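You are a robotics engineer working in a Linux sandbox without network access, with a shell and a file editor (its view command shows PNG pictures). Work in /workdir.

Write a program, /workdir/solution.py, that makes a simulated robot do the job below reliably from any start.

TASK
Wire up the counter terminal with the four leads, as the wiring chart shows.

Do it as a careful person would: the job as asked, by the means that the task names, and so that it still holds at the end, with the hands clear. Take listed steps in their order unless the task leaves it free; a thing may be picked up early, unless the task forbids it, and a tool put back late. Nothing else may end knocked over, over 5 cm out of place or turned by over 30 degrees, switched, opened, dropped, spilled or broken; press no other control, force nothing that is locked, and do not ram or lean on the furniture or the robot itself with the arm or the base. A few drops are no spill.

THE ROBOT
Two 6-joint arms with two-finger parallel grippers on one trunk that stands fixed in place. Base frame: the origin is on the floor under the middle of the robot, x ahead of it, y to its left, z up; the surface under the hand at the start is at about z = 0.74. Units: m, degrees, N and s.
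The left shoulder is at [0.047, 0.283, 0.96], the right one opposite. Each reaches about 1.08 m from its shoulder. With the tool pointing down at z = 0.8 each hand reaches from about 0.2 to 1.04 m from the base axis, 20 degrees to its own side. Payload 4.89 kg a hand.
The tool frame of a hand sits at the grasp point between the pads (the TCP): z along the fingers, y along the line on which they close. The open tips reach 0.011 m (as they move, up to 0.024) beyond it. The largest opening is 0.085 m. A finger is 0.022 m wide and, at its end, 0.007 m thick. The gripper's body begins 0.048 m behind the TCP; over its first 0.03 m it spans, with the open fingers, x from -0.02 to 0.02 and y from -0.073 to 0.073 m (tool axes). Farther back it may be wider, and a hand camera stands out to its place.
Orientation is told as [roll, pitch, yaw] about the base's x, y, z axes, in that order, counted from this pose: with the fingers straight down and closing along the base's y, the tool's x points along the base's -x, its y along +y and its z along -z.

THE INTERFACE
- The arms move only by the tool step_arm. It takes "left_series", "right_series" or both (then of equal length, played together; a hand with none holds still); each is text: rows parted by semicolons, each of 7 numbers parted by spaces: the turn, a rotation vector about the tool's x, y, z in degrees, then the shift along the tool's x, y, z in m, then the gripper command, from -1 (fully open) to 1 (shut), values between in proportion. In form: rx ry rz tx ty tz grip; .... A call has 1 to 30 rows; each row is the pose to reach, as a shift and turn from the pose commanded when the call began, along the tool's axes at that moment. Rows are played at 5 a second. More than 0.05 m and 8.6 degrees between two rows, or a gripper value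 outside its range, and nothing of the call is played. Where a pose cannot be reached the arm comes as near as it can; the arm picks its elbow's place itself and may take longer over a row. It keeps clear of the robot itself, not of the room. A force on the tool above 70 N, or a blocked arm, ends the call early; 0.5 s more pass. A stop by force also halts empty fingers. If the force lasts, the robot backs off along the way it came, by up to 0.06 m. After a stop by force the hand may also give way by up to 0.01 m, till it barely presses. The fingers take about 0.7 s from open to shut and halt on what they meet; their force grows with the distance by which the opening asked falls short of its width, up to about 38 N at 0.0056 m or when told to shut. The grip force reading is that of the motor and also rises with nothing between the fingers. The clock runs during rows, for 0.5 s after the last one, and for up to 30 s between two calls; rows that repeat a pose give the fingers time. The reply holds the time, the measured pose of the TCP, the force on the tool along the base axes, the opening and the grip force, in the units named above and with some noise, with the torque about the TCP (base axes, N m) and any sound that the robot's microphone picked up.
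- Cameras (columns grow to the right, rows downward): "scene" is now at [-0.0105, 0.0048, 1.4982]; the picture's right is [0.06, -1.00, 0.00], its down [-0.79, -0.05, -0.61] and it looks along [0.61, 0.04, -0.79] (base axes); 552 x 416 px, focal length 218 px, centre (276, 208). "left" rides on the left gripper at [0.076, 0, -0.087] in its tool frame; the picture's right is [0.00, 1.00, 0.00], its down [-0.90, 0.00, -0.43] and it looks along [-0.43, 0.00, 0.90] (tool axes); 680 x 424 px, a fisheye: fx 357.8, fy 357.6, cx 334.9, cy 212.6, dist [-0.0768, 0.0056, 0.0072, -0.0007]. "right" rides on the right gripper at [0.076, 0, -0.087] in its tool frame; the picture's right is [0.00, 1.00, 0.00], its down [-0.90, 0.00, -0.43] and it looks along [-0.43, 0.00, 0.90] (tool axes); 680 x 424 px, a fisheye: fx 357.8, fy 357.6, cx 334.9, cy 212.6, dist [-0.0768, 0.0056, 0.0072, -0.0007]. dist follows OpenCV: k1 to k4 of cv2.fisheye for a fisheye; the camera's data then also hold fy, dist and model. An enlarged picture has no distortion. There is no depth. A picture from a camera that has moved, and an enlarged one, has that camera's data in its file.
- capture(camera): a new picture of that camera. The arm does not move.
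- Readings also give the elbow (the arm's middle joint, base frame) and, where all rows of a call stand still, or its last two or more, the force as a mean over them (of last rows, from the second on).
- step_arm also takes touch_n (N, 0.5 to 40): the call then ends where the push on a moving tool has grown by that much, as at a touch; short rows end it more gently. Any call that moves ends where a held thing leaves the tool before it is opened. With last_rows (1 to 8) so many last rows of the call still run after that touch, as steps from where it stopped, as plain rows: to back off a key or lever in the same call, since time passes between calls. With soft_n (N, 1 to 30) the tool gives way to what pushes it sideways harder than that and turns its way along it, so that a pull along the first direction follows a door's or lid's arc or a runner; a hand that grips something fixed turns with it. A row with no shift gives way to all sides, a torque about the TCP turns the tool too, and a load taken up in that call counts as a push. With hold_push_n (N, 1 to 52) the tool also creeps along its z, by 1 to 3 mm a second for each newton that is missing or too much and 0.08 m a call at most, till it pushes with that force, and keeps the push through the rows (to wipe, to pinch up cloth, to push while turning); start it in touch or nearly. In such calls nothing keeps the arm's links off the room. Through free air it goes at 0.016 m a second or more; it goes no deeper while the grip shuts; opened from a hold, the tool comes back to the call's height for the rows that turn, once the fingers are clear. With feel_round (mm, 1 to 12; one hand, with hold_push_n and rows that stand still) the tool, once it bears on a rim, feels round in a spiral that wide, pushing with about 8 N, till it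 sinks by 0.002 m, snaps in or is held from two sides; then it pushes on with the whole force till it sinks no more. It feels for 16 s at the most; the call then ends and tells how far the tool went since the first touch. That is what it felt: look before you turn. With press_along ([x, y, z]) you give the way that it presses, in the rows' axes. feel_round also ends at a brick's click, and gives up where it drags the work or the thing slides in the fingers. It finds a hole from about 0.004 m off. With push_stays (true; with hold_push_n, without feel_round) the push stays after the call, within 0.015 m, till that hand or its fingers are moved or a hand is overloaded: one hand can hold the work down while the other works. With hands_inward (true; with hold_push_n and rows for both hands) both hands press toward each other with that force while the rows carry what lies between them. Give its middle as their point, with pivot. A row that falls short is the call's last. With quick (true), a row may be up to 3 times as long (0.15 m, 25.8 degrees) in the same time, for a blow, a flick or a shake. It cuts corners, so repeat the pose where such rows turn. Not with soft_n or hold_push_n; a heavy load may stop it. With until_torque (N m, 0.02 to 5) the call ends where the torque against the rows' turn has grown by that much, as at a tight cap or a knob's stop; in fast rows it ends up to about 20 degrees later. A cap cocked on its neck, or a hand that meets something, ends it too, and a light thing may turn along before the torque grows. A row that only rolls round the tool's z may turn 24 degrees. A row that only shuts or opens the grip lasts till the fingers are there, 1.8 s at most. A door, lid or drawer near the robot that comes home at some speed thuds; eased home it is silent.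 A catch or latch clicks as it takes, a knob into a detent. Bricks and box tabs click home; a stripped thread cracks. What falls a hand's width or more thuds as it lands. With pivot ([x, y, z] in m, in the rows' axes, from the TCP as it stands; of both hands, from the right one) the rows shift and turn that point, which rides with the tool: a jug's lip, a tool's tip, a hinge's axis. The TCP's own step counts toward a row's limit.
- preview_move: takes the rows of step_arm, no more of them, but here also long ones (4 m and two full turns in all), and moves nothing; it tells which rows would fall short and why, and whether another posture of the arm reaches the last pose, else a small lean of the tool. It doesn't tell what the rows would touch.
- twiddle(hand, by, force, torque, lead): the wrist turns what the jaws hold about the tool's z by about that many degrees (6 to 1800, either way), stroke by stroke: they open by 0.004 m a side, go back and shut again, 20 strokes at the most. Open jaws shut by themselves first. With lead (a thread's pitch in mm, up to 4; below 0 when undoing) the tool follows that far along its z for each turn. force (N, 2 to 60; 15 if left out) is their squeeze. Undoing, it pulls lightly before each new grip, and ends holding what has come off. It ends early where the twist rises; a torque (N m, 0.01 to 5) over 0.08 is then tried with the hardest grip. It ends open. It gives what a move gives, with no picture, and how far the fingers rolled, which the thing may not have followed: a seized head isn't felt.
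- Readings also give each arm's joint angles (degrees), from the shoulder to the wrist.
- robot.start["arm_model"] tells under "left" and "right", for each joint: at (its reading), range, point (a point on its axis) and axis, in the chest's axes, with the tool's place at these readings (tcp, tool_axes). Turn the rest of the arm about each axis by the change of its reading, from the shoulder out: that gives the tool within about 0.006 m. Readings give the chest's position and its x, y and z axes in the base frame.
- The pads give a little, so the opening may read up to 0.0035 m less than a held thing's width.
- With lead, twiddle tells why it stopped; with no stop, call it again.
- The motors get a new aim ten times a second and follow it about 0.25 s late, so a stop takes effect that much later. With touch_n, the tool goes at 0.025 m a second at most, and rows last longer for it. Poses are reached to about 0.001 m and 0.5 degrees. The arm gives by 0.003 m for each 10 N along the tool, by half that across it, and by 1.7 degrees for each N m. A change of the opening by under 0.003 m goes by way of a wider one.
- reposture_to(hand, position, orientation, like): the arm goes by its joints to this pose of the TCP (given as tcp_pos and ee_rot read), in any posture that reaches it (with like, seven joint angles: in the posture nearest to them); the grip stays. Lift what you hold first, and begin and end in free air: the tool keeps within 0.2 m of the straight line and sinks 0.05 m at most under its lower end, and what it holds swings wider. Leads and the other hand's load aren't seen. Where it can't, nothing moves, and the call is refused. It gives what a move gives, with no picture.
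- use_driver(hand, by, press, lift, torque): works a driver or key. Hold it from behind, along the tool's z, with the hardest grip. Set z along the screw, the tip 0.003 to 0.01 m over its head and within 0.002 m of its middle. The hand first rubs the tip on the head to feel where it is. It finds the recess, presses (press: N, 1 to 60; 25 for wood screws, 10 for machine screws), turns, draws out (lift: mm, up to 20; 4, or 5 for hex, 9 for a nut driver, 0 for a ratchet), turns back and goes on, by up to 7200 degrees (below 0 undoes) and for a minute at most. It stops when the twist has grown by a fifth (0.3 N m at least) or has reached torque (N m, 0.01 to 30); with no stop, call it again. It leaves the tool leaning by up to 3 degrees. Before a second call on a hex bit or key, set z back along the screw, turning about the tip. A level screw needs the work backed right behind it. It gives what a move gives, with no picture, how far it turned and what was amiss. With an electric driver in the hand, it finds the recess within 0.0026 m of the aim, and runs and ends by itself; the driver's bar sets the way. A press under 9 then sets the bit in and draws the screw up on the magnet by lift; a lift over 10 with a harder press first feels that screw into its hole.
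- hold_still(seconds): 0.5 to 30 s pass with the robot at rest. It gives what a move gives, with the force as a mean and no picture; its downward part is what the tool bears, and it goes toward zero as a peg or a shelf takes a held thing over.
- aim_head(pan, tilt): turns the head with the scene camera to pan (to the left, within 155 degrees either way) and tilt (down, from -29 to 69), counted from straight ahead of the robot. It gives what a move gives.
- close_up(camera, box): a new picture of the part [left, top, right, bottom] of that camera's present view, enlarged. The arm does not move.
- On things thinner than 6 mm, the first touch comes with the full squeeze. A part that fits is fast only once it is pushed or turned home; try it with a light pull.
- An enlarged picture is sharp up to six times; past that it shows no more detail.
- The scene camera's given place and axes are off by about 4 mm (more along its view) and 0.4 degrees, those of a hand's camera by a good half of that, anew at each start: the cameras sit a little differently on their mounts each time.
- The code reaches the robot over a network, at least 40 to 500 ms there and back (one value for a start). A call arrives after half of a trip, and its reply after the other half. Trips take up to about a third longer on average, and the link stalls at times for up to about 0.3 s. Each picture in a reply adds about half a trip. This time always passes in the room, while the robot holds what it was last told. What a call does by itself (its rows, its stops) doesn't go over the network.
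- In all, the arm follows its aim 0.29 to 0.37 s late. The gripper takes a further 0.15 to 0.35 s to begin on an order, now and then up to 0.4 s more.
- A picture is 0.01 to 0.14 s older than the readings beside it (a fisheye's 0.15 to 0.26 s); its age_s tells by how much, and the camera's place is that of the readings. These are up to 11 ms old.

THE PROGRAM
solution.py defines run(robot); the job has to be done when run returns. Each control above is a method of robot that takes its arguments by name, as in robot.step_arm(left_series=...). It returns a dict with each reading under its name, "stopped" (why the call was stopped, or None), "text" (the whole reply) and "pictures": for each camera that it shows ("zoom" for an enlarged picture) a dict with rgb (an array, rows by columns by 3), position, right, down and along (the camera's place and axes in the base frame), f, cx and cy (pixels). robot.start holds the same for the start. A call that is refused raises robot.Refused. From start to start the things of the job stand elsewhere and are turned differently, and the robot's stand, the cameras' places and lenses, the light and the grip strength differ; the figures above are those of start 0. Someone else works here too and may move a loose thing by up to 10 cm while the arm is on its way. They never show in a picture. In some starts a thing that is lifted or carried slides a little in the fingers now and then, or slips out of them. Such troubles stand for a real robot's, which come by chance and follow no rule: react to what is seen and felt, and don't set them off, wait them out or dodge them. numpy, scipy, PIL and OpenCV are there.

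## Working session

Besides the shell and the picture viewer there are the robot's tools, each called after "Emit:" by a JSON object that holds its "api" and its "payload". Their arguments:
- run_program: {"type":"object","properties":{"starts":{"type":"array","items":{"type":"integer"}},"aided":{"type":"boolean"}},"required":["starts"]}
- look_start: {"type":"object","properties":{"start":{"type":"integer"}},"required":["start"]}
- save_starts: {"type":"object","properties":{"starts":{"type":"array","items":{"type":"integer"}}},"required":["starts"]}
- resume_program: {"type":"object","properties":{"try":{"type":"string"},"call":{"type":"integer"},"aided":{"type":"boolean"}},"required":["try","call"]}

Start 0 reads:
time_s: 0.0
left_tcp_pos: [0.5052, 0.2424, 1.0426]
left_ee_rot: [0.0, 0.0, 0.0]
left_contact_force: [-0.8, 1.0, -0.3]
left_wrist_torque: [-0.01, 0.0, 0.02]
left_width: 0.0854
left_grip_force: 0.1
left_joint angles: [5.5, -2.5, 0.0, 107.3, 104.8, 90.0, 5.6]
left_elbow: [0.0402, 0.4164, 1.3856]
right_tcp_pos: [0.6902, -0.3261, 1.0289]
right_ee_rot: [0.0, 0.0, 0.0]
right_contact_force: [-0.2, -1.0, 0.0]
right_wrist_torque: [-0.03, -0.03, -0.01]
right_width: 0.0853
right_grip_force: 0.1
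right_joint angles: [-3.7, 19.4, 0.0, 83.8, 103.3, 90.0, -3.7]
right_elbow: [0.205, -0.4218, 1.36]
chest position: [0.0001, -0.0, 0.9602]
chest axes: [[1.0, 0.0004, 0.0], [-0.0004, 1.0, 0.0], [0.0, 0.0, 1.0]]
head pan, tilt: [3.7, 52.2]
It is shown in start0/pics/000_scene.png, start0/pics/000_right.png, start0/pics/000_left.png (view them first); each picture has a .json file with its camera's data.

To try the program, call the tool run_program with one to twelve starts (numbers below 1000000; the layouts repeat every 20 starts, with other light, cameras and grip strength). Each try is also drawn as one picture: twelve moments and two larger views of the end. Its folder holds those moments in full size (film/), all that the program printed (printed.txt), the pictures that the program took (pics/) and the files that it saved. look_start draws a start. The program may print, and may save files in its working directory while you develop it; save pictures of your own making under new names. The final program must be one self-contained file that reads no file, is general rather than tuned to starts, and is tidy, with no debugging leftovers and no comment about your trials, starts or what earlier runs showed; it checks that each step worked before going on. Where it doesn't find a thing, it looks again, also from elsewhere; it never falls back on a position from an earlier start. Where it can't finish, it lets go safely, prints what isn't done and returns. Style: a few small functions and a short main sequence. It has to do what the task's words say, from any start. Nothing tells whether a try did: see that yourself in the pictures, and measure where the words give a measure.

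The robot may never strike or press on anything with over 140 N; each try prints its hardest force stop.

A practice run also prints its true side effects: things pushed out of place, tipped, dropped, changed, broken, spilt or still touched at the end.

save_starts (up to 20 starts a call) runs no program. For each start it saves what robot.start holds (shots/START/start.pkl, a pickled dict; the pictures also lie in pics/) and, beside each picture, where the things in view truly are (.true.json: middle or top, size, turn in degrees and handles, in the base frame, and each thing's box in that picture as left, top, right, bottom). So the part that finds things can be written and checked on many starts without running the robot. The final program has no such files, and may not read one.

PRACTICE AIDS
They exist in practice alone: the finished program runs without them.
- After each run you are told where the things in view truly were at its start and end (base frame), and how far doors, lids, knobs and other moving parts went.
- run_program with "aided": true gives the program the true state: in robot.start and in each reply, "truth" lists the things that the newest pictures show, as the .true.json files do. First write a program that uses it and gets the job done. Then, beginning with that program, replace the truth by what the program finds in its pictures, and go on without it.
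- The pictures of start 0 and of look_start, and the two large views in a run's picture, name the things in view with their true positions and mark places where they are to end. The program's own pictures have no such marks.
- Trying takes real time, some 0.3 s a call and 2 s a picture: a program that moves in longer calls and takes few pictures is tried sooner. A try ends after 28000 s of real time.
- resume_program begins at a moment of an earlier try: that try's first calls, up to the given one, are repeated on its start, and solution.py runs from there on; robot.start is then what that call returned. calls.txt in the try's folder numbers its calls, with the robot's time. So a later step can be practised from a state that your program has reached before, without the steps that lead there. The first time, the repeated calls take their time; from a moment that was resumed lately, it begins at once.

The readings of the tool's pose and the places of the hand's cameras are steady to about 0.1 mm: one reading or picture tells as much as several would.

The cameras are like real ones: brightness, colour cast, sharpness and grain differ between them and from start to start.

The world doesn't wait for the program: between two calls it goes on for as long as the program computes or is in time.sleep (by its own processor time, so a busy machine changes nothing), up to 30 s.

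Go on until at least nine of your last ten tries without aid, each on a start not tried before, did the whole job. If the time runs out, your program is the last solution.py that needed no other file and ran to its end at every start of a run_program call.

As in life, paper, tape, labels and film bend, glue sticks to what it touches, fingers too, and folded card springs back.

```bash
cd /workdir; ls -laR . | head -50; cat start0/pics/*.json
```

```text
.:
total 16
drwxr-xr-x  4 agent agent 4096 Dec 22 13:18 .
drwxr-xr-x 22 root  root  4096 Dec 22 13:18 ..
drwxr-xr-x  2 agent agent 4096 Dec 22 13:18 pics
drwxr-xr-x  3 agent agent 4096 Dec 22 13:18 start0

./pics:
total 8
drwxr-xr-x 2 agent agent 4096 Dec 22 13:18 .
drwxr-xr-x 4 agent agent 4096 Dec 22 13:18 ..

./start0:
total 12
drwxr-xr-x 3 agent agent 4096 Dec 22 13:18 .
drwxr-xr-x 4 agent agent 4096 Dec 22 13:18 ..
drwxr-xr-x 2 agent agent 4096 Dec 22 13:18 pics

./start0/pics:
total 1044
drwxr-xr-x 2 agent agent   4096 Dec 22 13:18 .
drwxr-xr-x 3 agent agent   4096 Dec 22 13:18 ..
-rw-r--r-- 1 agent agent    273 Jan  1  1970 000_left.json
-rw-r--r-- 1 agent agent 360564 Jan  1  1970 000_left.png
-rw-r--r-- 1 agent agent    273 Jan  1  1970 000_right.json
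-rw-r--r-- 1 agent agent 352483 Jan  1  1970 000_right.png
-rw-r--r-- 1 agent agent    199 Jan  1  1970 000_scene.json
-rw-r--r-- 1 agent agent 327590 Jan  1  1970 000_scene.png
{"position": [0.4297, 0.2416, 1.1291], "right": [-0.0024, 1.0, -0.0008], "down": [0.9025, 0.0024, 0.4306], "along": [0.4306, 0.0004, -0.9025], "f": 357.8, "cx": 334.9, "cy": 212.6, "fy": 357.6, "dist": [-0.0768, 0.0056, 0.0072, -0.0007], "model": "fisheye", "age_s": 0.188}{"position": [0.6154, -0.3263, 1.117], "right": [-0.0018, 1.0, -0.0007], "down": [0.9024, 0.0019, 0.4308], "along": [0.4308, 0.0001, -0.9024], "f": 357.8, "cx": 334.9, "cy": 212.6, "fy": 357.6, "dist": [-0.0768, 0.0056, 0.0072, -0.0007], "model": "fisheye", "age_s": 0.161}{"position": [-0.0105, 0.0048, 1.4982], "right": [0.0643, -0.9979, 0.0], "down": [-0.7889, -0.0508, -0.6125], "along": [0.6112, 0.0394, -0.7905], "f": 217.5, "cx": 276.0, "cy": 208.0, "age_s": 0.122}
```

View /workdir/start0/pics/000_scene.png

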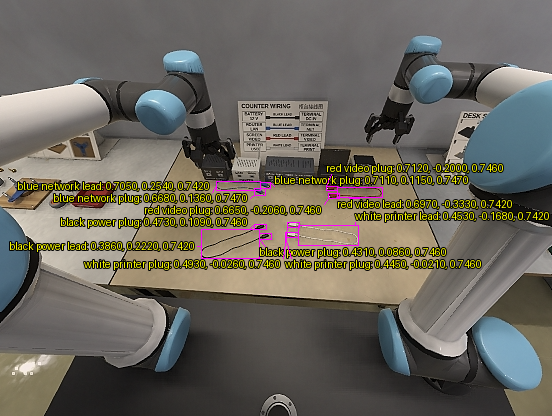

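View /workdir/start0/pics/000_right.png

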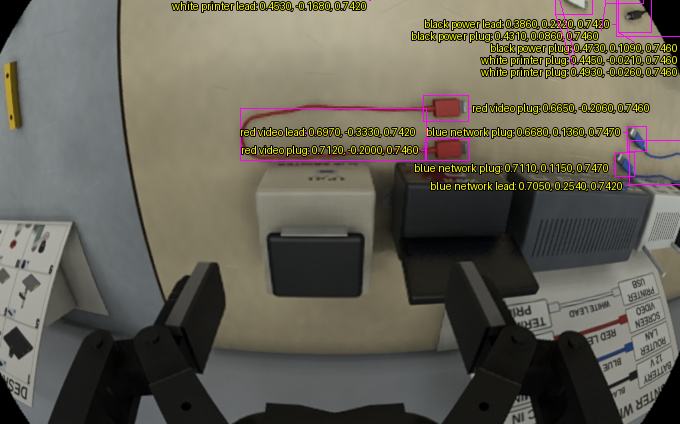

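View /workdir/start0/pics/000_left.png

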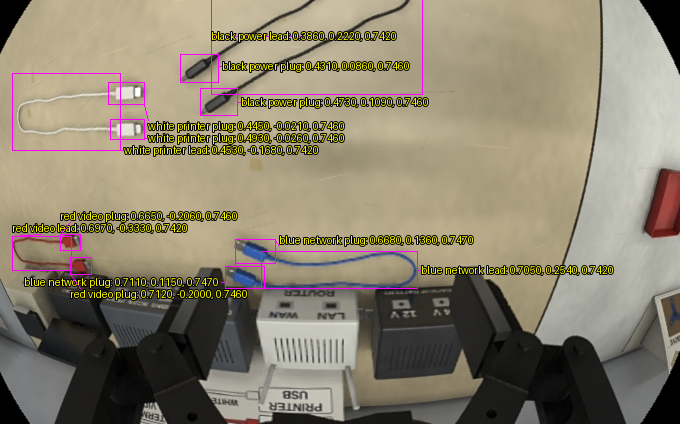

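Emit:
{"api": "save_starts", "payload": {"starts": [0,1,2,3,4,5,6,7,8,9,10,11,12,13,14,15,16,17,18,19]}}

```text
shots/0: start.pkl, pics/000_scene.true.json, pics/000_right.true.json, pics/000_left.true.json
shots/1: start.pkl, pics/000_scene.true.json, pics/000_right.true.json, pics/000_left.true.json
shots/2: start.pkl, pics/000_scene.true.json, pics/000_right.true.json, pics/000_left.true.json
shots/3: start.pkl, pics/000_scene.true.json, pics/000_right.true.json, pics/000_left.true.json
shots/4: start.pkl, pics/000_scene.true.json, pics/000_right.true.json, pics/000_left.true.json
shots/5: start.pkl, pics/000_scene.true.json, pics/000_right.true.json, pics/000_left.true.json
shots/6: start.pkl, pics/000_scene.true.json, pics/000_right.true.json, pics/000_left.true.json
shots/7: start.pkl, pics/000_scene.true.json, pics/000_right.true.json, pics/000_left.true.json
shots/8: start.pkl, pics/000_scene.true.json, pics/000_right.true.json, pics/000_left.true.json
shots/9: start.pkl, pics/000_scene.true.json, pics/000_right.true.json, pics/000_left.true.json
shots/10: start.pkl, pics/000_scene.true.json, pics/000_right.true.json, pics/000_left.true.json
shots/11: start.pkl, pics/000_scene.true.json, pics/000_right.true.json, pics/000_left.true.json
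shots/12: start.pkl, pics/000_scene.true.json, pics/000_right.true.json, pics/000_left.true.json
shots/13: start.pkl, pics/000_scene.true.json, pics/000_right.true.json, pics/000_left.true.json
shots/14: start.pkl, pics/000_scene.true.json, pics/000_right.true.json, pics/000_left.true.json
shots/15: start.pkl, pics/000_scene.true.json, pics/000_right.true.json, pics/000_left.true.json
shots/16: start.pkl, pics/000_scene.true.json, pics/000_right.true.json, pics/000_left.true.json
shots/17: start.pkl, pics/000_scene.true.json, pics/000_right.true.json, pics/000_left.true.json
shots/18: start.pkl, pics/000_scene.true.json, pics/000_right.true.json, pics/000_left.true.json
shots/19: start.pkl, pics/000_scene.true.json, pics/000_right.true.json, pics/000_left.true.json
```

```bash
cd /workdir; ls -R shots | head -30; ls pics | head; nproc; free -g; python3 -c "import cv2,scipy,numpy,sys;print(cv2.__version__,scipy.__version__,numpy.__version__,sys.version)"; pip list 2>/dev/null
```

```text
shots:
0
1
10
11
12
13
14
15
16
17
18
19
2
3
4
5
6
7
8
9

shots/0:
pics
start.pkl

shots/0/pics:
000_left.json
000_left.png
000_left.true.json
2
               total        used        free      shared  buff/cache   available
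Mem:               3           0           3           0           0           3
Swap:              0           0           0
4.12.0 1.16.1 2.3.5 3.13.15 (main, Aug  5 2026, 12:25:43) [GCC 15.3.0]
```

```bash
cd /workdir; mkdir -p v; cat > mont.py <<'E'
import sys,cv2,numpy as np
def mont(ims,cols,out,scale=1):
    ims=[cv2.imread(i) if isinstance(i,str) else i for i in ims]
    h=max(i.shape[0] for i in ims);w=max(i.shape[1] for i in ims)
    rows=(len(ims)+cols-1)//cols
    M=np.zeros((rows*h,cols*w,3),np.uint8)
    for k,i in enumerate(ims):
        if i.ndim==2: i=cv2.cvtColor(i,cv2.COLOR_GRAY2BGR)
        M[k//cols*h:k//cols*h+i.shape[0],k%cols*w:k%cols*w+i.shape[1]]=i
    if scale!=1: M=cv2.resize(M,None,fx=scale,fy=scale,interpolation=cv2.INTER_AREA if scale<1 else cv2.INTER_CUBIC)
    cv2.imwrite(out,M)
if __name__=='__main__':
    mont(sys.argv[4:],int(sys.argv[2]),sys.argv[1],float(sys.argv[3]))
E
python3 -c "
from mont import *
mont([cv2.resize(cv2.imread(f'shots/{i}/pics/000_scene.png')[70:310,110:450],None,fx=1.5,fy=1.5,interpolation=cv2.INTER_CUBIC) for i in range(12)],3,'v/a.png')
"
```

```text
(no output)
```

View /workdir/v/a.png

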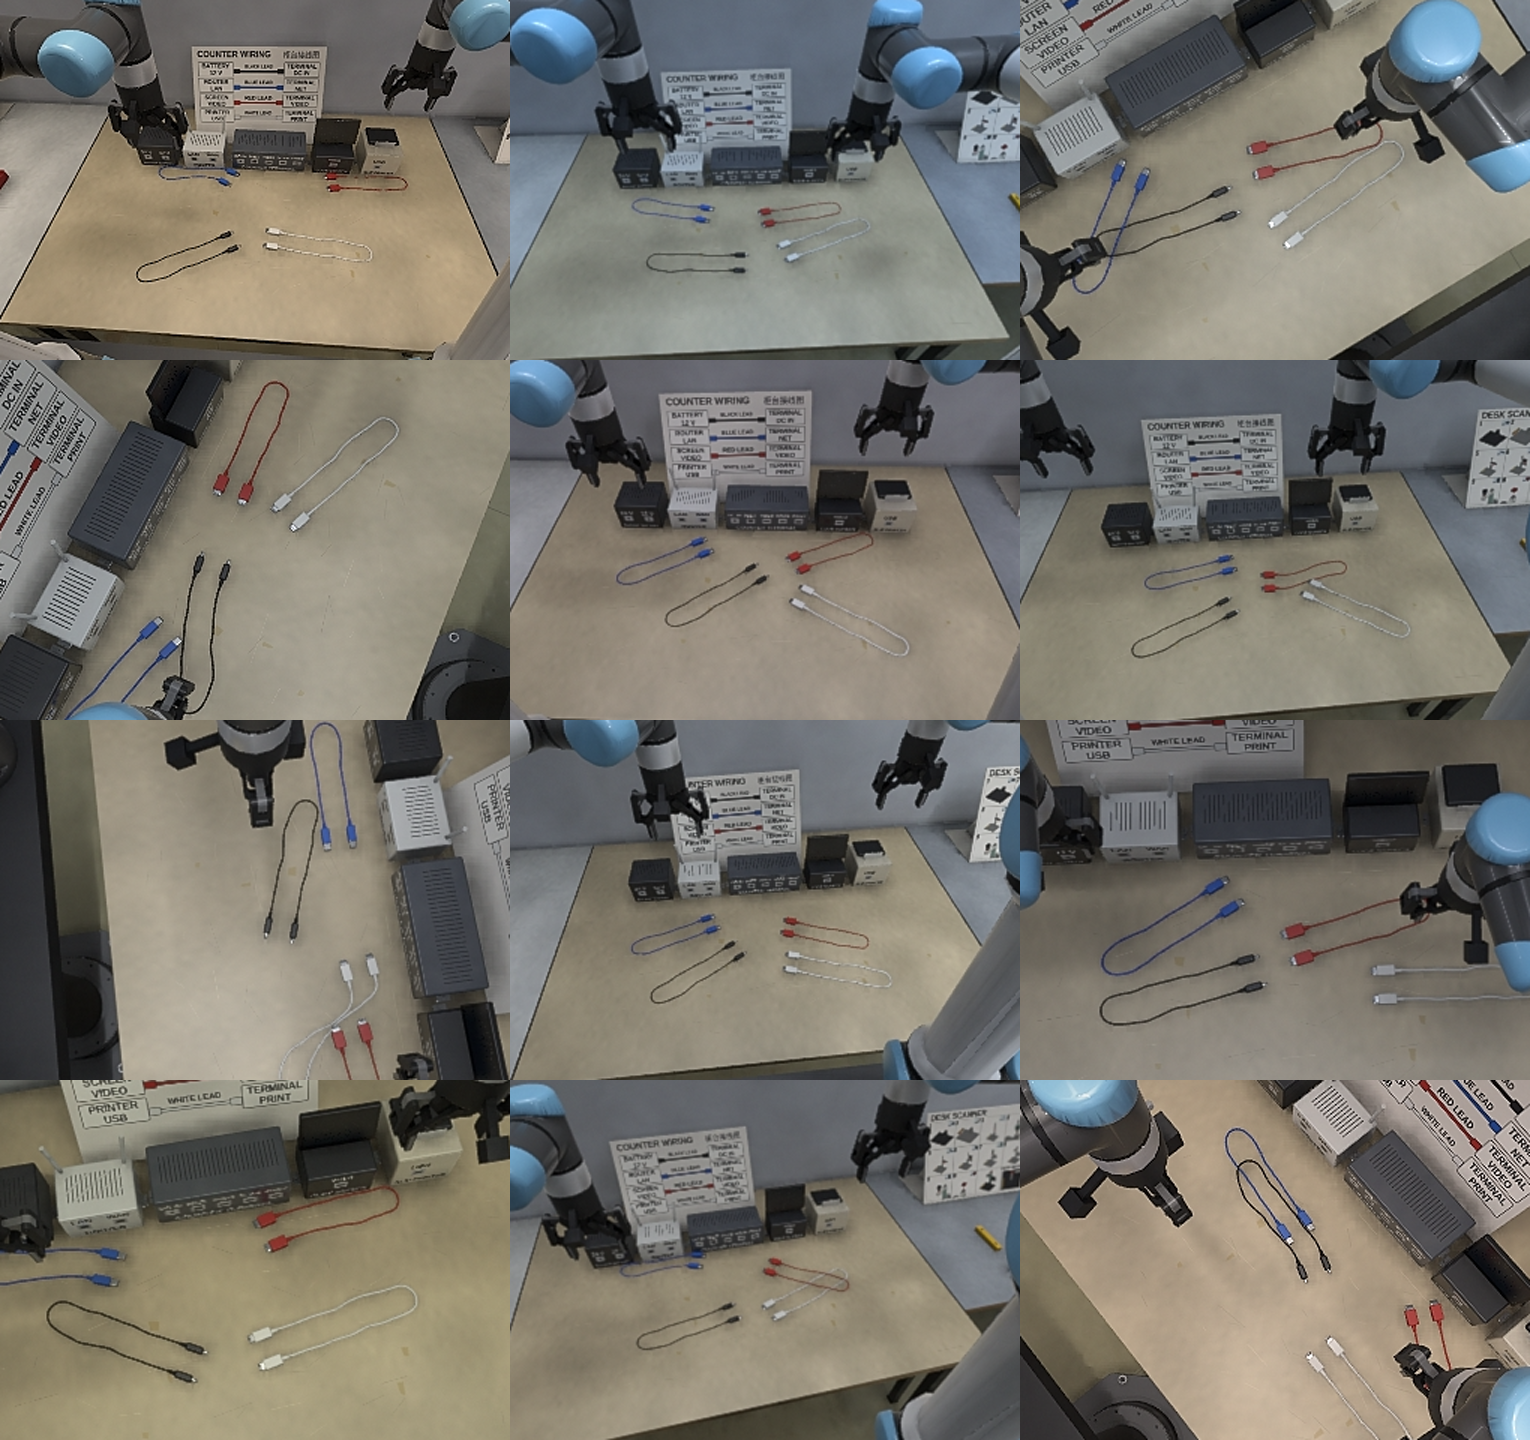

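```bash
cd /workdir; python3 -c "
from mont import *
mont([cv2.imread(f'shots/{i}/pics/000_scene.png') for i in list(range(12,20))+[2]],3,'v/a.png')
import pickle,json
np.set_printoptions(precision=3,suppress=True,linewidth=200)
for i in range(20):
    s=pickle.load(open(f'shots/{i}/start.pkl','rb'))
    p=s['pictures']['scene']
    print(i,p['position'],p['along'],p['f'],p['rgb'].shape,p.get('model'),s.get('head pan, tilt'),s['chest position'],s['chest axes'][0])
    for h in ('left','right'):
        p=s['pictures'][h]
        print('    ',h,s[h+'_tcp_pos'],s[h+'_ee_rot'],p['position']-s[h+'_tcp_pos'],p['along'],p['right'],p['f'],p['rgb'].shape,p.get('model'),s[h+'_joint angles'],s[h+'_width'])
"
```

```text
0 [-0.011  0.005  1.498] [ 0.611  0.039 -0.79 ] 217.5 (416, 552, 3) None [3.7, 52.2] [0.0001, -0.0, 0.9602] [1.0, 0.0004, 0.0]
     left [0.5052, 0.2424, 1.0426] [0.0, 0.0, 0.0] [-0.075 -0.001  0.087] [ 0.431  0.    -0.902] [-0.002  1.    -0.001] 357.8 (424, 680, 3) fisheye [5.5, -2.5, 0.0, 107.3, 104.8, 90.0, 5.6] 0.0854
     right [0.6902, -0.3261, 1.0289] [0.0, 0.0, 0.0] [-0.075 -0.     0.088] [ 0.431  0.    -0.902] [-0.002  1.    -0.001] 357.8 (424, 680, 3) fisheye [-3.7, 19.4, 0.0, 83.8, 103.3, 90.0, -3.7] 0.0853
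1 [-0.006 -0.004  1.504] [ 0.669 -0.029 -0.742] 222.4 (416, 552, 3) None [-2.5, 47.9] [0.0001, -0.0001, 0.96] [1.0, 0.0, 0.0]
     left [0.5269, 0.1913, 1.1013] [0.0, 0.0, 0.0] [-0.075 -0.001  0.087] [ 0.43  -0.    -0.903] [-0.001  1.    -0.001] 357.8 (424, 680, 3) fisheye [11.2, 1.7, 0.0, 94.4, 96.1, 90.0, 11.2] 0.0851
     right [0.5466, -0.2393, 1.0436] [0.0, 0.0, 0.0] [-0.075  0.     0.088] [ 0.43  -0.001 -0.903] [-0.     1.    -0.001] 357.8 (424, 680, 3) fisheye [5.4, 3.0, 0.0, 101.6, 104.6, 90.0, 5.4] 0.0851
2 [0.428 0.009 1.804] [ 0.066 -0.039 -0.997] 385.9 (416, 552, 3) None None [-0.0001, -0.0002, 0.9602] [1.0, 0.0, 0.0]
     left [0.5352, 0.2579, 1.083] [0.0, 0.0, 0.0] [-0.075  0.001  0.087] [ 0.43  -0.    -0.903] [0. 1. 0.] 357.8 (424, 680, 3) fisheye [3.3, -0.4, 0.0, 99.2, 98.8, 90.0, 3.3] 0.0854
     right [0.5177, -0.2147, 1.0121] [0.0, 0.0, 0.0] [-0.076  0.     0.088] [ 0.43   0.    -0.903] [0.001 1.    0.001] 357.8 (424, 680, 3) fisheye [8.7, 1.9, 0.0, 107.6, 109.4, 90.0, 8.7] 0.0856
3 [0.548 0.249 1.761] [ 0.101 -0.219 -0.97 ] 400.9 (416, 552, 3) None None [-0.0001, 0.0, 0.96] [1.0, 0.0004, 0.0]
     left [0.6241, 0.3201, 1.0498] [0.0, 0.0, 0.1] [-0.076 -0.001  0.086] [ 0.43   0.003 -0.903] [-0.002  1.     0.002] 357.8 (424, 680, 3) fisheye [-3.5, 10.1, 0.0, 92.6, 102.8, 90.0, -3.4] 0.0852
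     right [0.6433, -0.3427, 1.0207] [0.0, 0.0, 0.0] [-0.075 -0.     0.088] [ 0.43   0.002 -0.903] [-0.001  1.     0.002] 357.8 (424, 680, 3) fisheye [-5.7, 13.2, 0.0, 93.3, 106.5, 90.0, -5.7] 0.0853
4 [-0.01   0.002  1.499] [ 0.622  0.015 -0.783] 246.2 (416, 552, 3) None [1.4, 51.5] [0.0001, -0.0, 0.9598] [1.0, 0.0, 0.0]
     left [0.5862, 0.3001, 1.0246] [0.0, 0.0, 0.0] [-0.075 -0.     0.087] [ 0.43  -0.001 -0.903] [ 0.     1.    -0.002] 357.8 (424, 680, 3) fisheye [-1.6, 6.5, 0.0, 100.7, 107.2, 90.0, -1.5] 0.0854
     right [0.6888, -0.2498, 1.0384] [0.0, 0.0, 0.0] [-0.075  0.001  0.088] [ 0.429 -0.001 -0.903] [ 0.     1.    -0.001] 357.8 (424, 680, 3) fisheye [3.3, 21.1, 0.0, 80.1, 101.2, 90.0, 3.3] 0.0849
5 [-0.007 -0.007  1.503] [ 0.655 -0.055 -0.753] 235.9 (416, 552, 3) None [-4.8, 48.9] [0.0001, -0.0001, 0.9601] [1.0, 0.0, 0.0]
     left [0.681, 0.373, 1.0766] [0.0, 0.0, 0.0] [-0.076 -0.001  0.087] [ 0.431  0.    -0.902] [0.    1.    0.001] 357.8 (424, 680, 3) fisheye [-8.1, 16.3, 0.0, 80.9, 97.2, 90.0, -8.1] 0.085
     right [0.6127, -0.2104, 1.0885] [0.0, 0.0, 0.0] [-0.075 -0.     0.088] [ 0.431  0.001 -0.902] [0.    1.    0.001] 357.8 (424, 680, 3) fisheye [7.7, 11.7, 0.0, 85.0, 96.7, 90.0, 7.7] 0.0851
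6 [ 0.486 -0.123  1.788] [ 0.023  0.174 -0.985] 388.5 (416, 552, 3) None None [0.0, 0.0001, 0.9599] [1.0, 0.0, 0.0]
     left [0.5323, 0.1757, 1.0978] [0.0, 0.0, 0.0] [-0.076  0.     0.087] [ 0.431 -0.    -0.902] [ 0.  1. -0.] 357.8 (424, 680, 3) fisheye [12.8, 3.4, 0.0, 93.1, 96.5, 90.0, 12.8] 0.0852
     right [0.6657, -0.2535, 1.046] [0.0, 0.0, 0.0] [-0.076 -0.001  0.088] [ 0.431  0.    -0.902] [ 0.  1. -0.] 357.8 (424, 680, 3) fisheye [3.0, 17.7, 0.0, 83.6, 101.3, 90.0, 3.0] 0.0851
7 [-0.01  -0.008  1.499] [ 0.62  -0.063 -0.782] 216.4 (416, 552, 3) None [-5.8, 51.4] [0.0001, 0.0002, 0.96] [1.0, 0.0, 0.0]
     left [0.5889, 0.1084, 1.0869] [0.0, 0.0, 0.0] [-0.076 -0.001  0.087] [ 0.431 -0.    -0.902] [ 0.  1. -0.] 357.8 (424, 680, 3) fisheye [17.9, 14.9, 0.0, 81.2, 96.1, 90.0, 17.9] 0.0852
     right [0.6457, -0.399, 1.0924] [0.0, 0.0, 0.0] [-0.075 -0.     0.088] [ 0.431 -0.    -0.903] [-0.  1. -0.] 357.8 (424, 680, 3) fisheye [-11.2, 11.0, 0.0, 85.3, 96.3, 90.0, -11.2] 0.085
8 [0.201 0.061 2.126] [ 0.285 -0.012 -0.958] 571.5 (416, 552, 3) None None [0.0002, 0.0002, 0.96] [1.0, 0.0, 0.0]
     left [0.639, 0.3362, 1.0365] [0.0, 0.0, 0.0] [-0.076  0.001  0.087] [ 0.43   0.001 -0.903] [-0.001  1.     0.001] 357.8 (424, 680, 3) fisheye [-5.0, 12.2, 0.0, 92.2, 104.4, 90.0, -5.0] 0.0852
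     right [0.5266, -0.1921, 1.0452] [0.0, 0.0, 0.0] [-0.076 -0.     0.088] [ 0.43   0.001 -0.903] [-0.001  1.     0.001] 357.8 (424, 680, 3) fisheye [11.1, 3.0, 0.0, 101.4, 104.4, 90.0, 11.1] 0.0854
9 [0.263 0.035 1.76 ] [ 0.308 -0.055 -0.95 ] 428.5 (416, 552, 3) None None [-0.0, -0.0001, 0.9601] [1.0, 0.0, 0.0]
     left [0.5866, 0.2894, 1.0314] [0.0, 0.0, 0.0] [-0.076 -0.     0.086] [ 0.43   0.001 -0.903] [-0.001  1.     0.   ] 357.8 (424, 680, 3) fisheye [-0.4, 6.6, 0.0, 99.5, 106.1, 90.0, -0.4] 0.0851
     right [0.6286, -0.2642, 1.0844] [0.0, 0.0, 0.0] [-0.076 -0.     0.088] [ 0.43   0.001 -0.903] [-0.001  1.     0.   ] 357.8 (424, 680, 3) fisheye [2.2, 11.6, 0.0, 85.8, 97.3, 90.0, 2.2] 0.0852
10 [-0.009 -0.017  1.503] [ 0.644 -0.144 -0.751] 233.2 (416, 552, 3) None [-12.6, 48.7] [0.0001, -0.0001, 0.9599] [1.0, 0.0, 0.0]
     left [0.5752, 0.1872, 1.0233] [0.0, 0.0, 0.0] [-0.076 -0.     0.086] [ 0.429  0.001 -0.903] [-0.001  1.     0.   ] 357.8 (424, 680, 3) fisheye [10.6, 10.0, 0.0, 96.8, 106.8, 90.0, 10.6] 0.085
     right [0.5721, -0.4035, 1.1176] [0.0, 0.0, 0.0] [-0.075 -0.     0.088] [ 0.429  0.001 -0.903] [-0.001  1.     0.001] 357.8 (424, 680, 3) fisheye [-13.3, 0.4, 0.0, 93.3, 93.7, 90.0, -13.3] 0.0854
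11 [ 0.502 -0.08   1.806] [ 0.085  0.102 -0.991] 378.0 (416, 552, 3) None None [0.0001, -0.0001, 0.9601] [1.0, 0.0, 0.0]
     left [0.5254, 0.1954, 1.1068] [0.0, 0.0, 0.0] [-0.075 -0.     0.087] [ 0.43  -0.002 -0.903] [ 0.002  1.    -0.001] 357.8 (424, 680, 3) fisheye [10.7, 1.2, 0.0, 94.1, 95.3, 90.0, 10.7] 0.0852
     right [0.6228, -0.231, 1.1141] [0.0, 0.0, 0.0] [-0.076  0.     0.088] [ 0.43  -0.002 -0.903] [ 0.002  1.    -0.001] 357.8 (424, 680, 3) fisheye [5.5, 11.8, 0.0, 81.1, 92.9, 90.0, 5.5] 0.0852
12 [0.417 0.081 1.805] [ 0.109  0.058 -0.992] 361.1 (416, 552, 3) None None [-0.0001, -0.0001, 0.9601] [1.0, 0.0, 0.0]
     left [0.503, 0.3867, 1.0591] [0.0, 0.0, 0.0] [-0.076  0.001  0.087] [ 0.431 -0.001 -0.902] [-0.     1.    -0.001] 357.8 (424, 680, 3) fisheye [-13.3, -8.1, 0.0, 109.9, 101.7, 90.0, -13.3] 0.0854
     right [0.5473, -0.1216, 1.0155] [0.0, 0.0, 0.0] [-0.077  0.     0.088] [ 0.431 -0.001 -0.902] [-0.     1.    -0.001] 357.8 (424, 680, 3) fisheye [17.9, 11.1, 0.0, 96.6, 107.8, 90.0, 17.9] 0.0852
13 [ 0.334 -0.087  2.114] [ 0.173  0.121 -0.978] 534.2 (416, 552, 3) None None [0.0001, 0.0, 0.96] [1.0, 0.0, 0.0]
     left [0.5942, 0.2438, 1.0388] [0.0, 0.0, 0.0] [-0.075 -0.001  0.087] [ 0.43   0.    -0.903] [-0.  1.  0.] 357.8 (424, 680, 3) fisheye [4.5, 9.1, 0.0, 95.5, 104.6, 90.0, 4.5] 0.0852
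     right [0.5443, -0.1338, 1.0395] [0.0, 0.0, 0.0] [-0.075  0.     0.088] [ 0.43   0.    -0.903] [-0.  1.  0.] 357.8 (424, 680, 3) fisheye [16.8, 9.1, 0.0, 95.5, 104.5, 90.0, 16.8] 0.0853
14 [-0.009  0.001  1.5  ] [ 0.633  0.01  -0.774] 266.8 (416, 552, 3) None [0.9, 50.7] [-0.0, 0.0, 0.96] [1.0, 0.0, 0.0]
     left [0.5946, 0.2078, 1.0727] [0.0, 0.0, 0.0] [-0.075  0.     0.086] [ 0.429  0.001 -0.903] [-0.     1.     0.001] 357.8 (424, 680, 3) fisheye [8.2, 9.8, 0.0, 89.6, 99.4, 90.0, 8.2] 0.085
     right [0.5314, -0.1784, 1.0841] [0.0, 0.0, 0.0] [-0.076  0.001  0.088] [ 0.429  0.001 -0.903] [0.    1.    0.001] 357.8 (424, 680, 3) fisheye [12.5, 3.3, 0.0, 95.2, 98.5, 90.0, 12.5] 0.0851
15 [-0.004  0.008  1.509] [ 0.71   0.071 -0.701] 208.5 (416, 552, 3) None [5.7, 44.5] [-0.0001, -0.0, 0.9599] [1.0, 0.0, 0.0]
     left [0.5433, 0.2721, 1.0596] [0.0, 0.0, 0.0] [-0.076  0.001  0.087] [ 0.431 -0.003 -0.903] [ 0.002  1.    -0.002] 357.8 (424, 680, 3) fisheye [1.6, 0.6, 0.0, 101.7, 102.3, 90.0, 1.6] 0.0852
     right [0.5464, -0.1255, 1.064] [0.0, 0.0, 0.0] [-0.076  0.     0.088] [ 0.431 -0.002 -0.902] [ 0.001  1.    -0.002] 357.8 (424, 680, 3) fisheye [17.6, 9.1, 0.0, 91.7, 100.8, 90.0, 17.6] 0.0853
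16 [-0.009 -0.008  1.501] [ 0.639 -0.063 -0.766] 278.6 (416, 552, 3) None [-5.6, 50.0] [-0.0, -0.0001, 0.9599] [1.0, 0.0, 0.0]
     left [0.5301, 0.1823, 1.0935] [0.0, 0.0, 0.0] [-0.076  0.001  0.087] [ 0.43   0.    -0.903] [-0.  1. -0.] 357.8 (424, 680, 3) fisheye [12.1, 2.8, 0.0, 94.4, 97.2, 90.0, 12.1] 0.0854
     right [0.5331, -0.1731, 1.0573] [0.0, 0.0, 0.0] [-0.076  0.     0.088] [ 0.43   0.001 -0.903] [-0.001  1.     0.   ] 357.8 (424, 680, 3) fisheye [13.0, 4.5, 0.0, 97.9, 102.4, 90.0, 13.0] 0.0853
17 [-0.008  0.002  1.501] [ 0.644  0.018 -0.764] 252.9 (416, 552, 3) None [1.6, 49.9] [-0.0001, 0.0, 0.96] [1.0, 0.0, 0.0]
     left [0.6242, 0.2149, 1.0911] [0.0, 0.0, 0.0] [-0.076 -0.001  0.087] [ 0.431 -0.001 -0.902] [ 0.     1.    -0.001] 357.8 (424, 680, 3) fisheye [7.1, 13.0, 0.0, 83.1, 96.0, 90.0, 7.1] 0.0854
     right [0.6433, -0.2339, 1.0719] [0.0, 0.0, 0.0] [-0.075 -0.     0.088] [ 0.432 -0.    -0.902] [ 0.  1. -0.] 357.8 (424, 680, 3) fisheye [5.1, 14.9, 0.0, 83.4, 98.3, 90.0, 5.0] 0.0852
18 [-0.008  0.005  1.499] [ 0.635  0.044 -0.771] 259.2 (416, 552, 3) None [3.9, 50.5] [0.0001, -0.0, 0.9602] [1.0, 0.0004, 0.0]
     left [0.6722, 0.2845, 1.0745] [0.0, 0.0, 0.0] [-0.075 -0.001  0.086] [ 0.43   0.001 -0.903] [-0.002  1.     0.   ] 357.8 (424, 680, 3) fisheye [0.2, 17.0, 0.0, 80.4, 97.3, 90.0, 0.2] 0.0851
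     right [0.679, -0.2918, 1.0571] [0.0, 0.0, 0.0] [-0.075  0.     0.089] [ 0.43   0.001 -0.903] [-0.002  1.     0.   ] 357.8 (424, 680, 3) fisheye [-0.6, 18.0, 0.0, 81.6, 99.6, 90.0, -0.6] 0.0852
19 [-0.006  0.01   1.506] [ 0.683  0.083 -0.726] 274.7 (416, 552, 3) None [6.9, 46.5] [-0.0, 0.0, 0.9599] [1.0, 0.0, 0.0]
     left [0.651, 0.2629, 1.0289] [0.0, 0.0, 0.0] [-0.075 -0.001  0.087] [ 0.431  0.001 -0.902] [-0.001  1.     0.001] 357.8 (424, 680, 3) fisheye [2.2, 16.0, 0.0, 88.4, 104.4, 90.0, 2.2] 0.0854
     right [0.567, -0.2403, 1.0676] [0.0, 0.0, 0.0] [-0.075  0.     0.088] [ 0.432  0.002 -0.902] [-0.001  1.     0.001] 357.8 (424, 680, 3) fisheye [5.1, 4.8, 0.0, 96.0, 100.9, 90.0, 5.1] 0.0853
```

View /workdir/v/a.png

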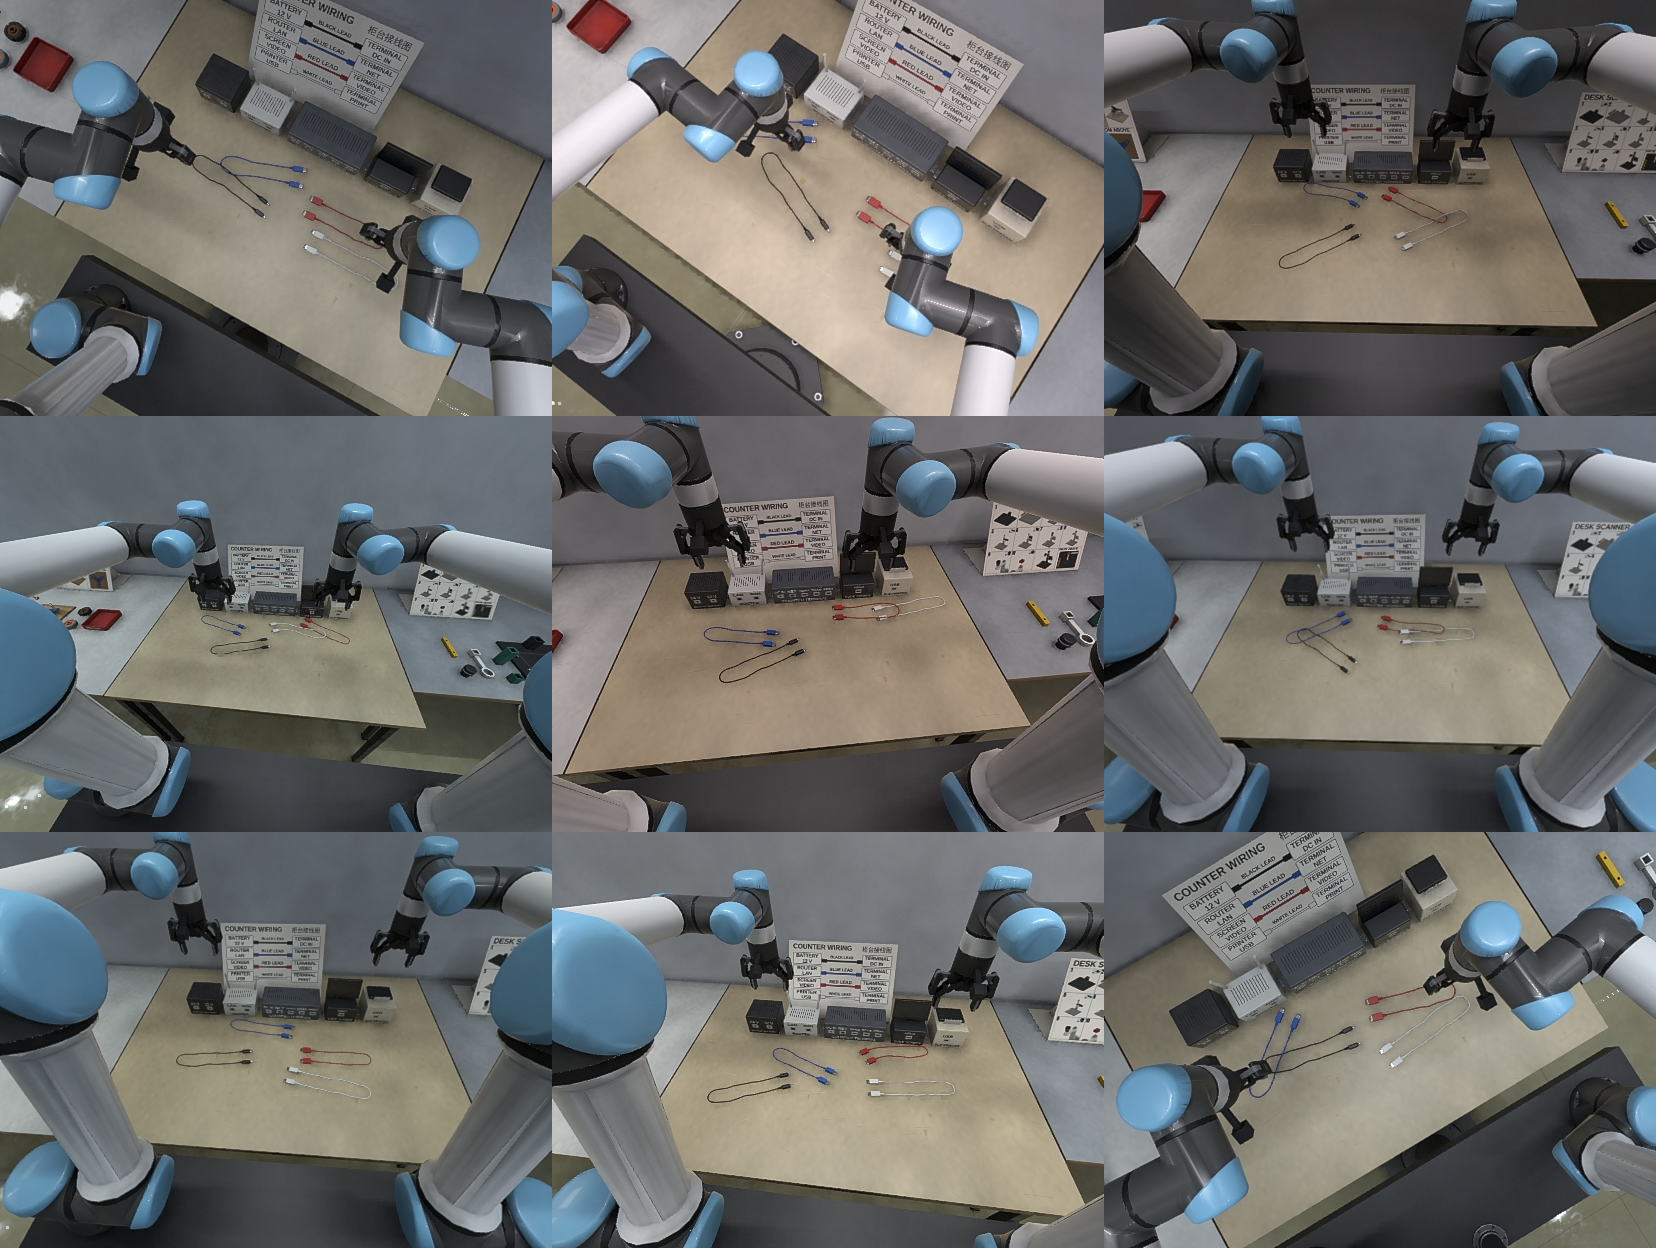

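```bash
cd /workdir; mkdir -p dev; cat > dev/base.py <<'E'
import numpy as np, cv2, pickle, time
from scipy.spatial.transform import Rotation as Rot
np.set_printoptions(precision=4,suppress=True,linewidth=200)
DOWN=np.diag([-1.,1.,-1.])
def rot(roll=0,pitch=0,yaw=0):
    return Rot.from_euler('xyz',[roll,pitch,yaw],degrees=True).as_matrix()@DOWN
class Arm:
    def __init__(s,robot,name):
        s.robot=robot;s.name=name;s.grip=-1.;s.read(robot.start)
    def read(s,r):
        s.r=r;n=s.name
        s.p=np.array(r[n+'_tcp_pos']);s.R=rot(*r[n+'_ee_rot']);s.f=np.array(r[n+'_contact_force']);s.w=r[n+'_width']
        return r
    def rows(s,rows,**kw):
        txt='; '.join(' '.join('%.5f'%v for v in r) for r in rows)
        return s.read(s.robot.step_arm(**{s.name+'_series':txt},**kw))
    def move(s,p,R=None,grip=None,step=0.04,turn=8,hold=0,**kw):
        R=s.R if R is None else R
        if grip is not None: s.grip=grip
        t=s.R.T@(np.array(p)-s.p); w=Rot.from_matrix(s.R.T@R).as_rotvec(degrees=True)
        n=max(1,int(np.ceil(max(np.linalg.norm(t)/step,np.linalg.norm(w)/turn))))
        n=min(n,30-hold)
        rows=[[*(w*k/n),*(t*k/n),s.grip] for k in list(range(1,n+1))+[n]*hold]
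        r=s.rows(rows,**kw)
        print('move',s.name,np.array(p),'err',s.p-p,r[s.name+'_ee_rot'],r['stopped'],s.f,s.w,r['time_s'])
        return r
SAVED={}
def keep(name,pic):
    SAVED[name]=pic
def dump():
    pickle.dump(SAVED,open('saved.pkl','wb'))
E
cat dev/base.py > solution.py; cat >> solution.py <<'E'
def run(robot):
    L=Arm(robot,'left');R=Arm(robot,'right')
    print(robot.start.get('truth'))
    r=R.move([0.45,-0.45,1.1]);print(r['text']);print(r.keys(),r['pictures'].keys())
    L.move([0.45,0.45,1.1])
    r=robot.capture(camera='scene');print(r['text']);print(r.keys(),r['pictures'].keys())
    r=robot.close_up(camera='scene',box=[200,110,310,200]);print(r['text']);print(r.keys(),r['pictures'].keys())
    keep('chart',r['pictures']['zoom'])
    print({k:(v if k!='rgb' else v.shape) for k,v in r['pictures']['zoom'].items()})
    for i,y in enumerate([0.35,0.2,0.05,-0.1,-0.25]):
        r=L.move([0.66,y,0.88],rot(0,-35,0))
        r=robot.capture(camera='left');keep(f'w{i}',r['pictures']['left'])
        r=robot.close_up(camera='left',box=[185,110,485,310]);keep(f'z{i}',r['pictures']['zoom'])
        print({k:(v if k!='rgb' else v.shape) for k,v in r['pictures']['zoom'].items()})
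        print(r.get('truth'))
    dump()
E
```

```text
(no output)
```

Emit:
{"api": "run_program", "payload": {"starts": [1], "aided": true}}

```text
start 1: the program ran to its end; ended at 18 s after 19 calls; force stops 0; side effects: none; picture: runs/002_start1/film.png
truly, at the start (base frame, m): black power lead middle [0.49, 0.168, 0.742]; black power plug middle [0.456, 0.029, 0.746], turned 176.0 degrees; black power plug middle [0.504, 0.026, 0.746], turned 176.0 degrees; blue network lead middle [0.69, 0.264, 0.742]; blue network plug middle [0.635, 0.141, 0.747], turned 166.0 degrees; blue network plug middle [0.681, 0.13, 0.747], turned 166.0 degrees; red video lead middle [0.656, -0.187, 0.742]; red video plug middle [0.612, -0.062, 0.746], turned 9.0 degrees; red video plug middle [0.66, -0.054, 0.746], turned 9.0 degrees; white printer lead middle [0.565, -0.245, 0.742]; white printer plug middle [0.49, -0.117, 0.746], turned 21.0 degrees; white printer plug middle [0.535, -0.1, 0.746], turned 21.0 degrees
truly, at the end (base frame, m): black power lead middle [0.49, 0.168, 0.742]; black power plug middle [0.456, 0.029, 0.746], turned 176.0 degrees; black power plug middle [0.504, 0.026, 0.746], turned 176.0 degrees; blue network lead middle [0.69, 0.264, 0.742]; blue network plug middle [0.635, 0.141, 0.747], turned 166.0 degrees; blue network plug middle [0.681, 0.13, 0.747], turned 166.0 degrees; red video lead middle [0.656, -0.187, 0.742]; red video plug middle [0.612, -0.062, 0.746], turned 9.0 degrees; red video plug middle [0.66, -0.054, 0.746], turned 9.0 degrees; white printer lead middle [0.565, -0.245, 0.742]; white printer plug middle [0.49, -0.117, 0.746], turned 21.0 degrees; white printer plug middle [0.535, -0.1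, 0.746], turned 21.0 degrees; wiring chart middle [0.983, 0.054, 0.873], turned -89.0 degrees
 0.265], 'yaw': -89.0, 'tilt': 0, 'foot_top_z': [0.74, 1.005]}]
move left [ 0.66 -0.25  0.88] err [ 0.0008  0.0021 -0.0012] [-0.3, -34.8, 0.0] None [0.  0.  0.2] 0.0851 17.1
{'position': array([ 0.5495, -0.2478,  0.9064]), 'right': array([ 0.0036,  1.    , -0.0075]), 'down': array([0.4948, 0.0048, 0.869 ]), 'along': array([ 0.869 , -0.0068, -0.4948]), 'f': 722.4, 'cx': 339.7, 'cy': 346.2, 'age_s': 0.213, 'rgb': (680, 680, 3)}
[{'name': 'black power lead', 'centre': [0.49, 0.168, 0.742], 'corners': [[0.458, 0.053, 0.746], [0.506, 0.05, 0.746], [0.514, 0.27, 0.742], [0.485, 0.272, 0.742]], 'top_z': 0.746}, {'name': 'black power plug', 'centre': [0.456, 0.029, 0.746], 'size': [0.013, 0.013, 0.052], 'yaw': 176.0, 'tilt': 90, 'foot_top_z': [0.74, 0.753]}, {'name': 'black power plug', 'centre': [0.504, 0.026, 0.746], 'size': [0.013, 0.013, 0.052], 'yaw': 176.0, 'tilt': 90, 'foot_top_z': [0.74, 0.753]}, {'name': 'blue network lead', 'centre': [0.69, 0.264, 0.742], 'corners': [[0.641, 0.166, 0.747], [0.687, 0.155, 0.747], [0.73, 0.345, 0.742], [0.697, 0.354, 0.742]], 'top_z': 0.747}, {'name': 'blue network plug', 'centre': [0.635, 0.141, 0.747], 'size': [0.015, 0.014, 0.055], 'yaw': 166.0, 'tilt': 90, 'foot_top_z': [0.74, 0.754]}, {'name': 'blue network plug', 'centre': [0.681, 0.13, 0.747], 'size': [0.015, 0.014, 0.055], 'yaw': 166.0, 'tilt': 90, 'foot_top_z': [0.74, 0.754]}, {'name': 'red video lead', 'centre': [0.656, -0.187, 0.742], 'corners': [[0.616, -0.085, 0.746], [0.65, -0.277, 0.742], [0.686, -0.276, 0.742], [0.663, -0.078, 0.746]], 'top_z': 0.746}, {'name': 'red video plug', 'centre': [0.612, -0.062, 0.746], 'size': [0.02, 0.012, 0.051], 'yaw': 9.0, 'tilt': 90, 'foot_top_z':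 [0.74, 0.752]}, {'name': 'red video plug', 'centre': [0.66, -0.054, 0.746], 'size': [0.02, 0.012, 0.051], 'yaw': 9.0, 'tilt': 90, 'foot_top_z': [0.74, 0.752]}, {'name': 'white printer lead', 'centre': [0.565, -0.245, 0.742], 'corners': [[0.498, -0.139, 0.746], [0.587, -0.352, 0.742], [0.619, -0.339, 0.742], [0.543, -0.122, 0.746]], 'top_z': 0.746}, {'name': 'white printer plug', 'centre': [0.49, -0.117, 0.746], 'size': [0.017, 0.012, 0.051], 'yaw': 21.0, 'tilt': 90, 'foot_top_z': [0.74, 0.752]}, {'name': 'white printer plug', 'centre': [0.535, -0.1, 0.746], 'size': [0.017, 0.012, 0.051], 'yaw': 21.0, 'tilt': 90, 'foot_top_z': [0.74, 0.752]}, {'name': 'wiring chart', 'centre': [0.983, 0.054, 0.873], 'size': [0.42, 0.183, 0.265], 'yaw': -89.0, 'tilt': 0, 'foot_top_z': [0.74, 1.005]}]
```

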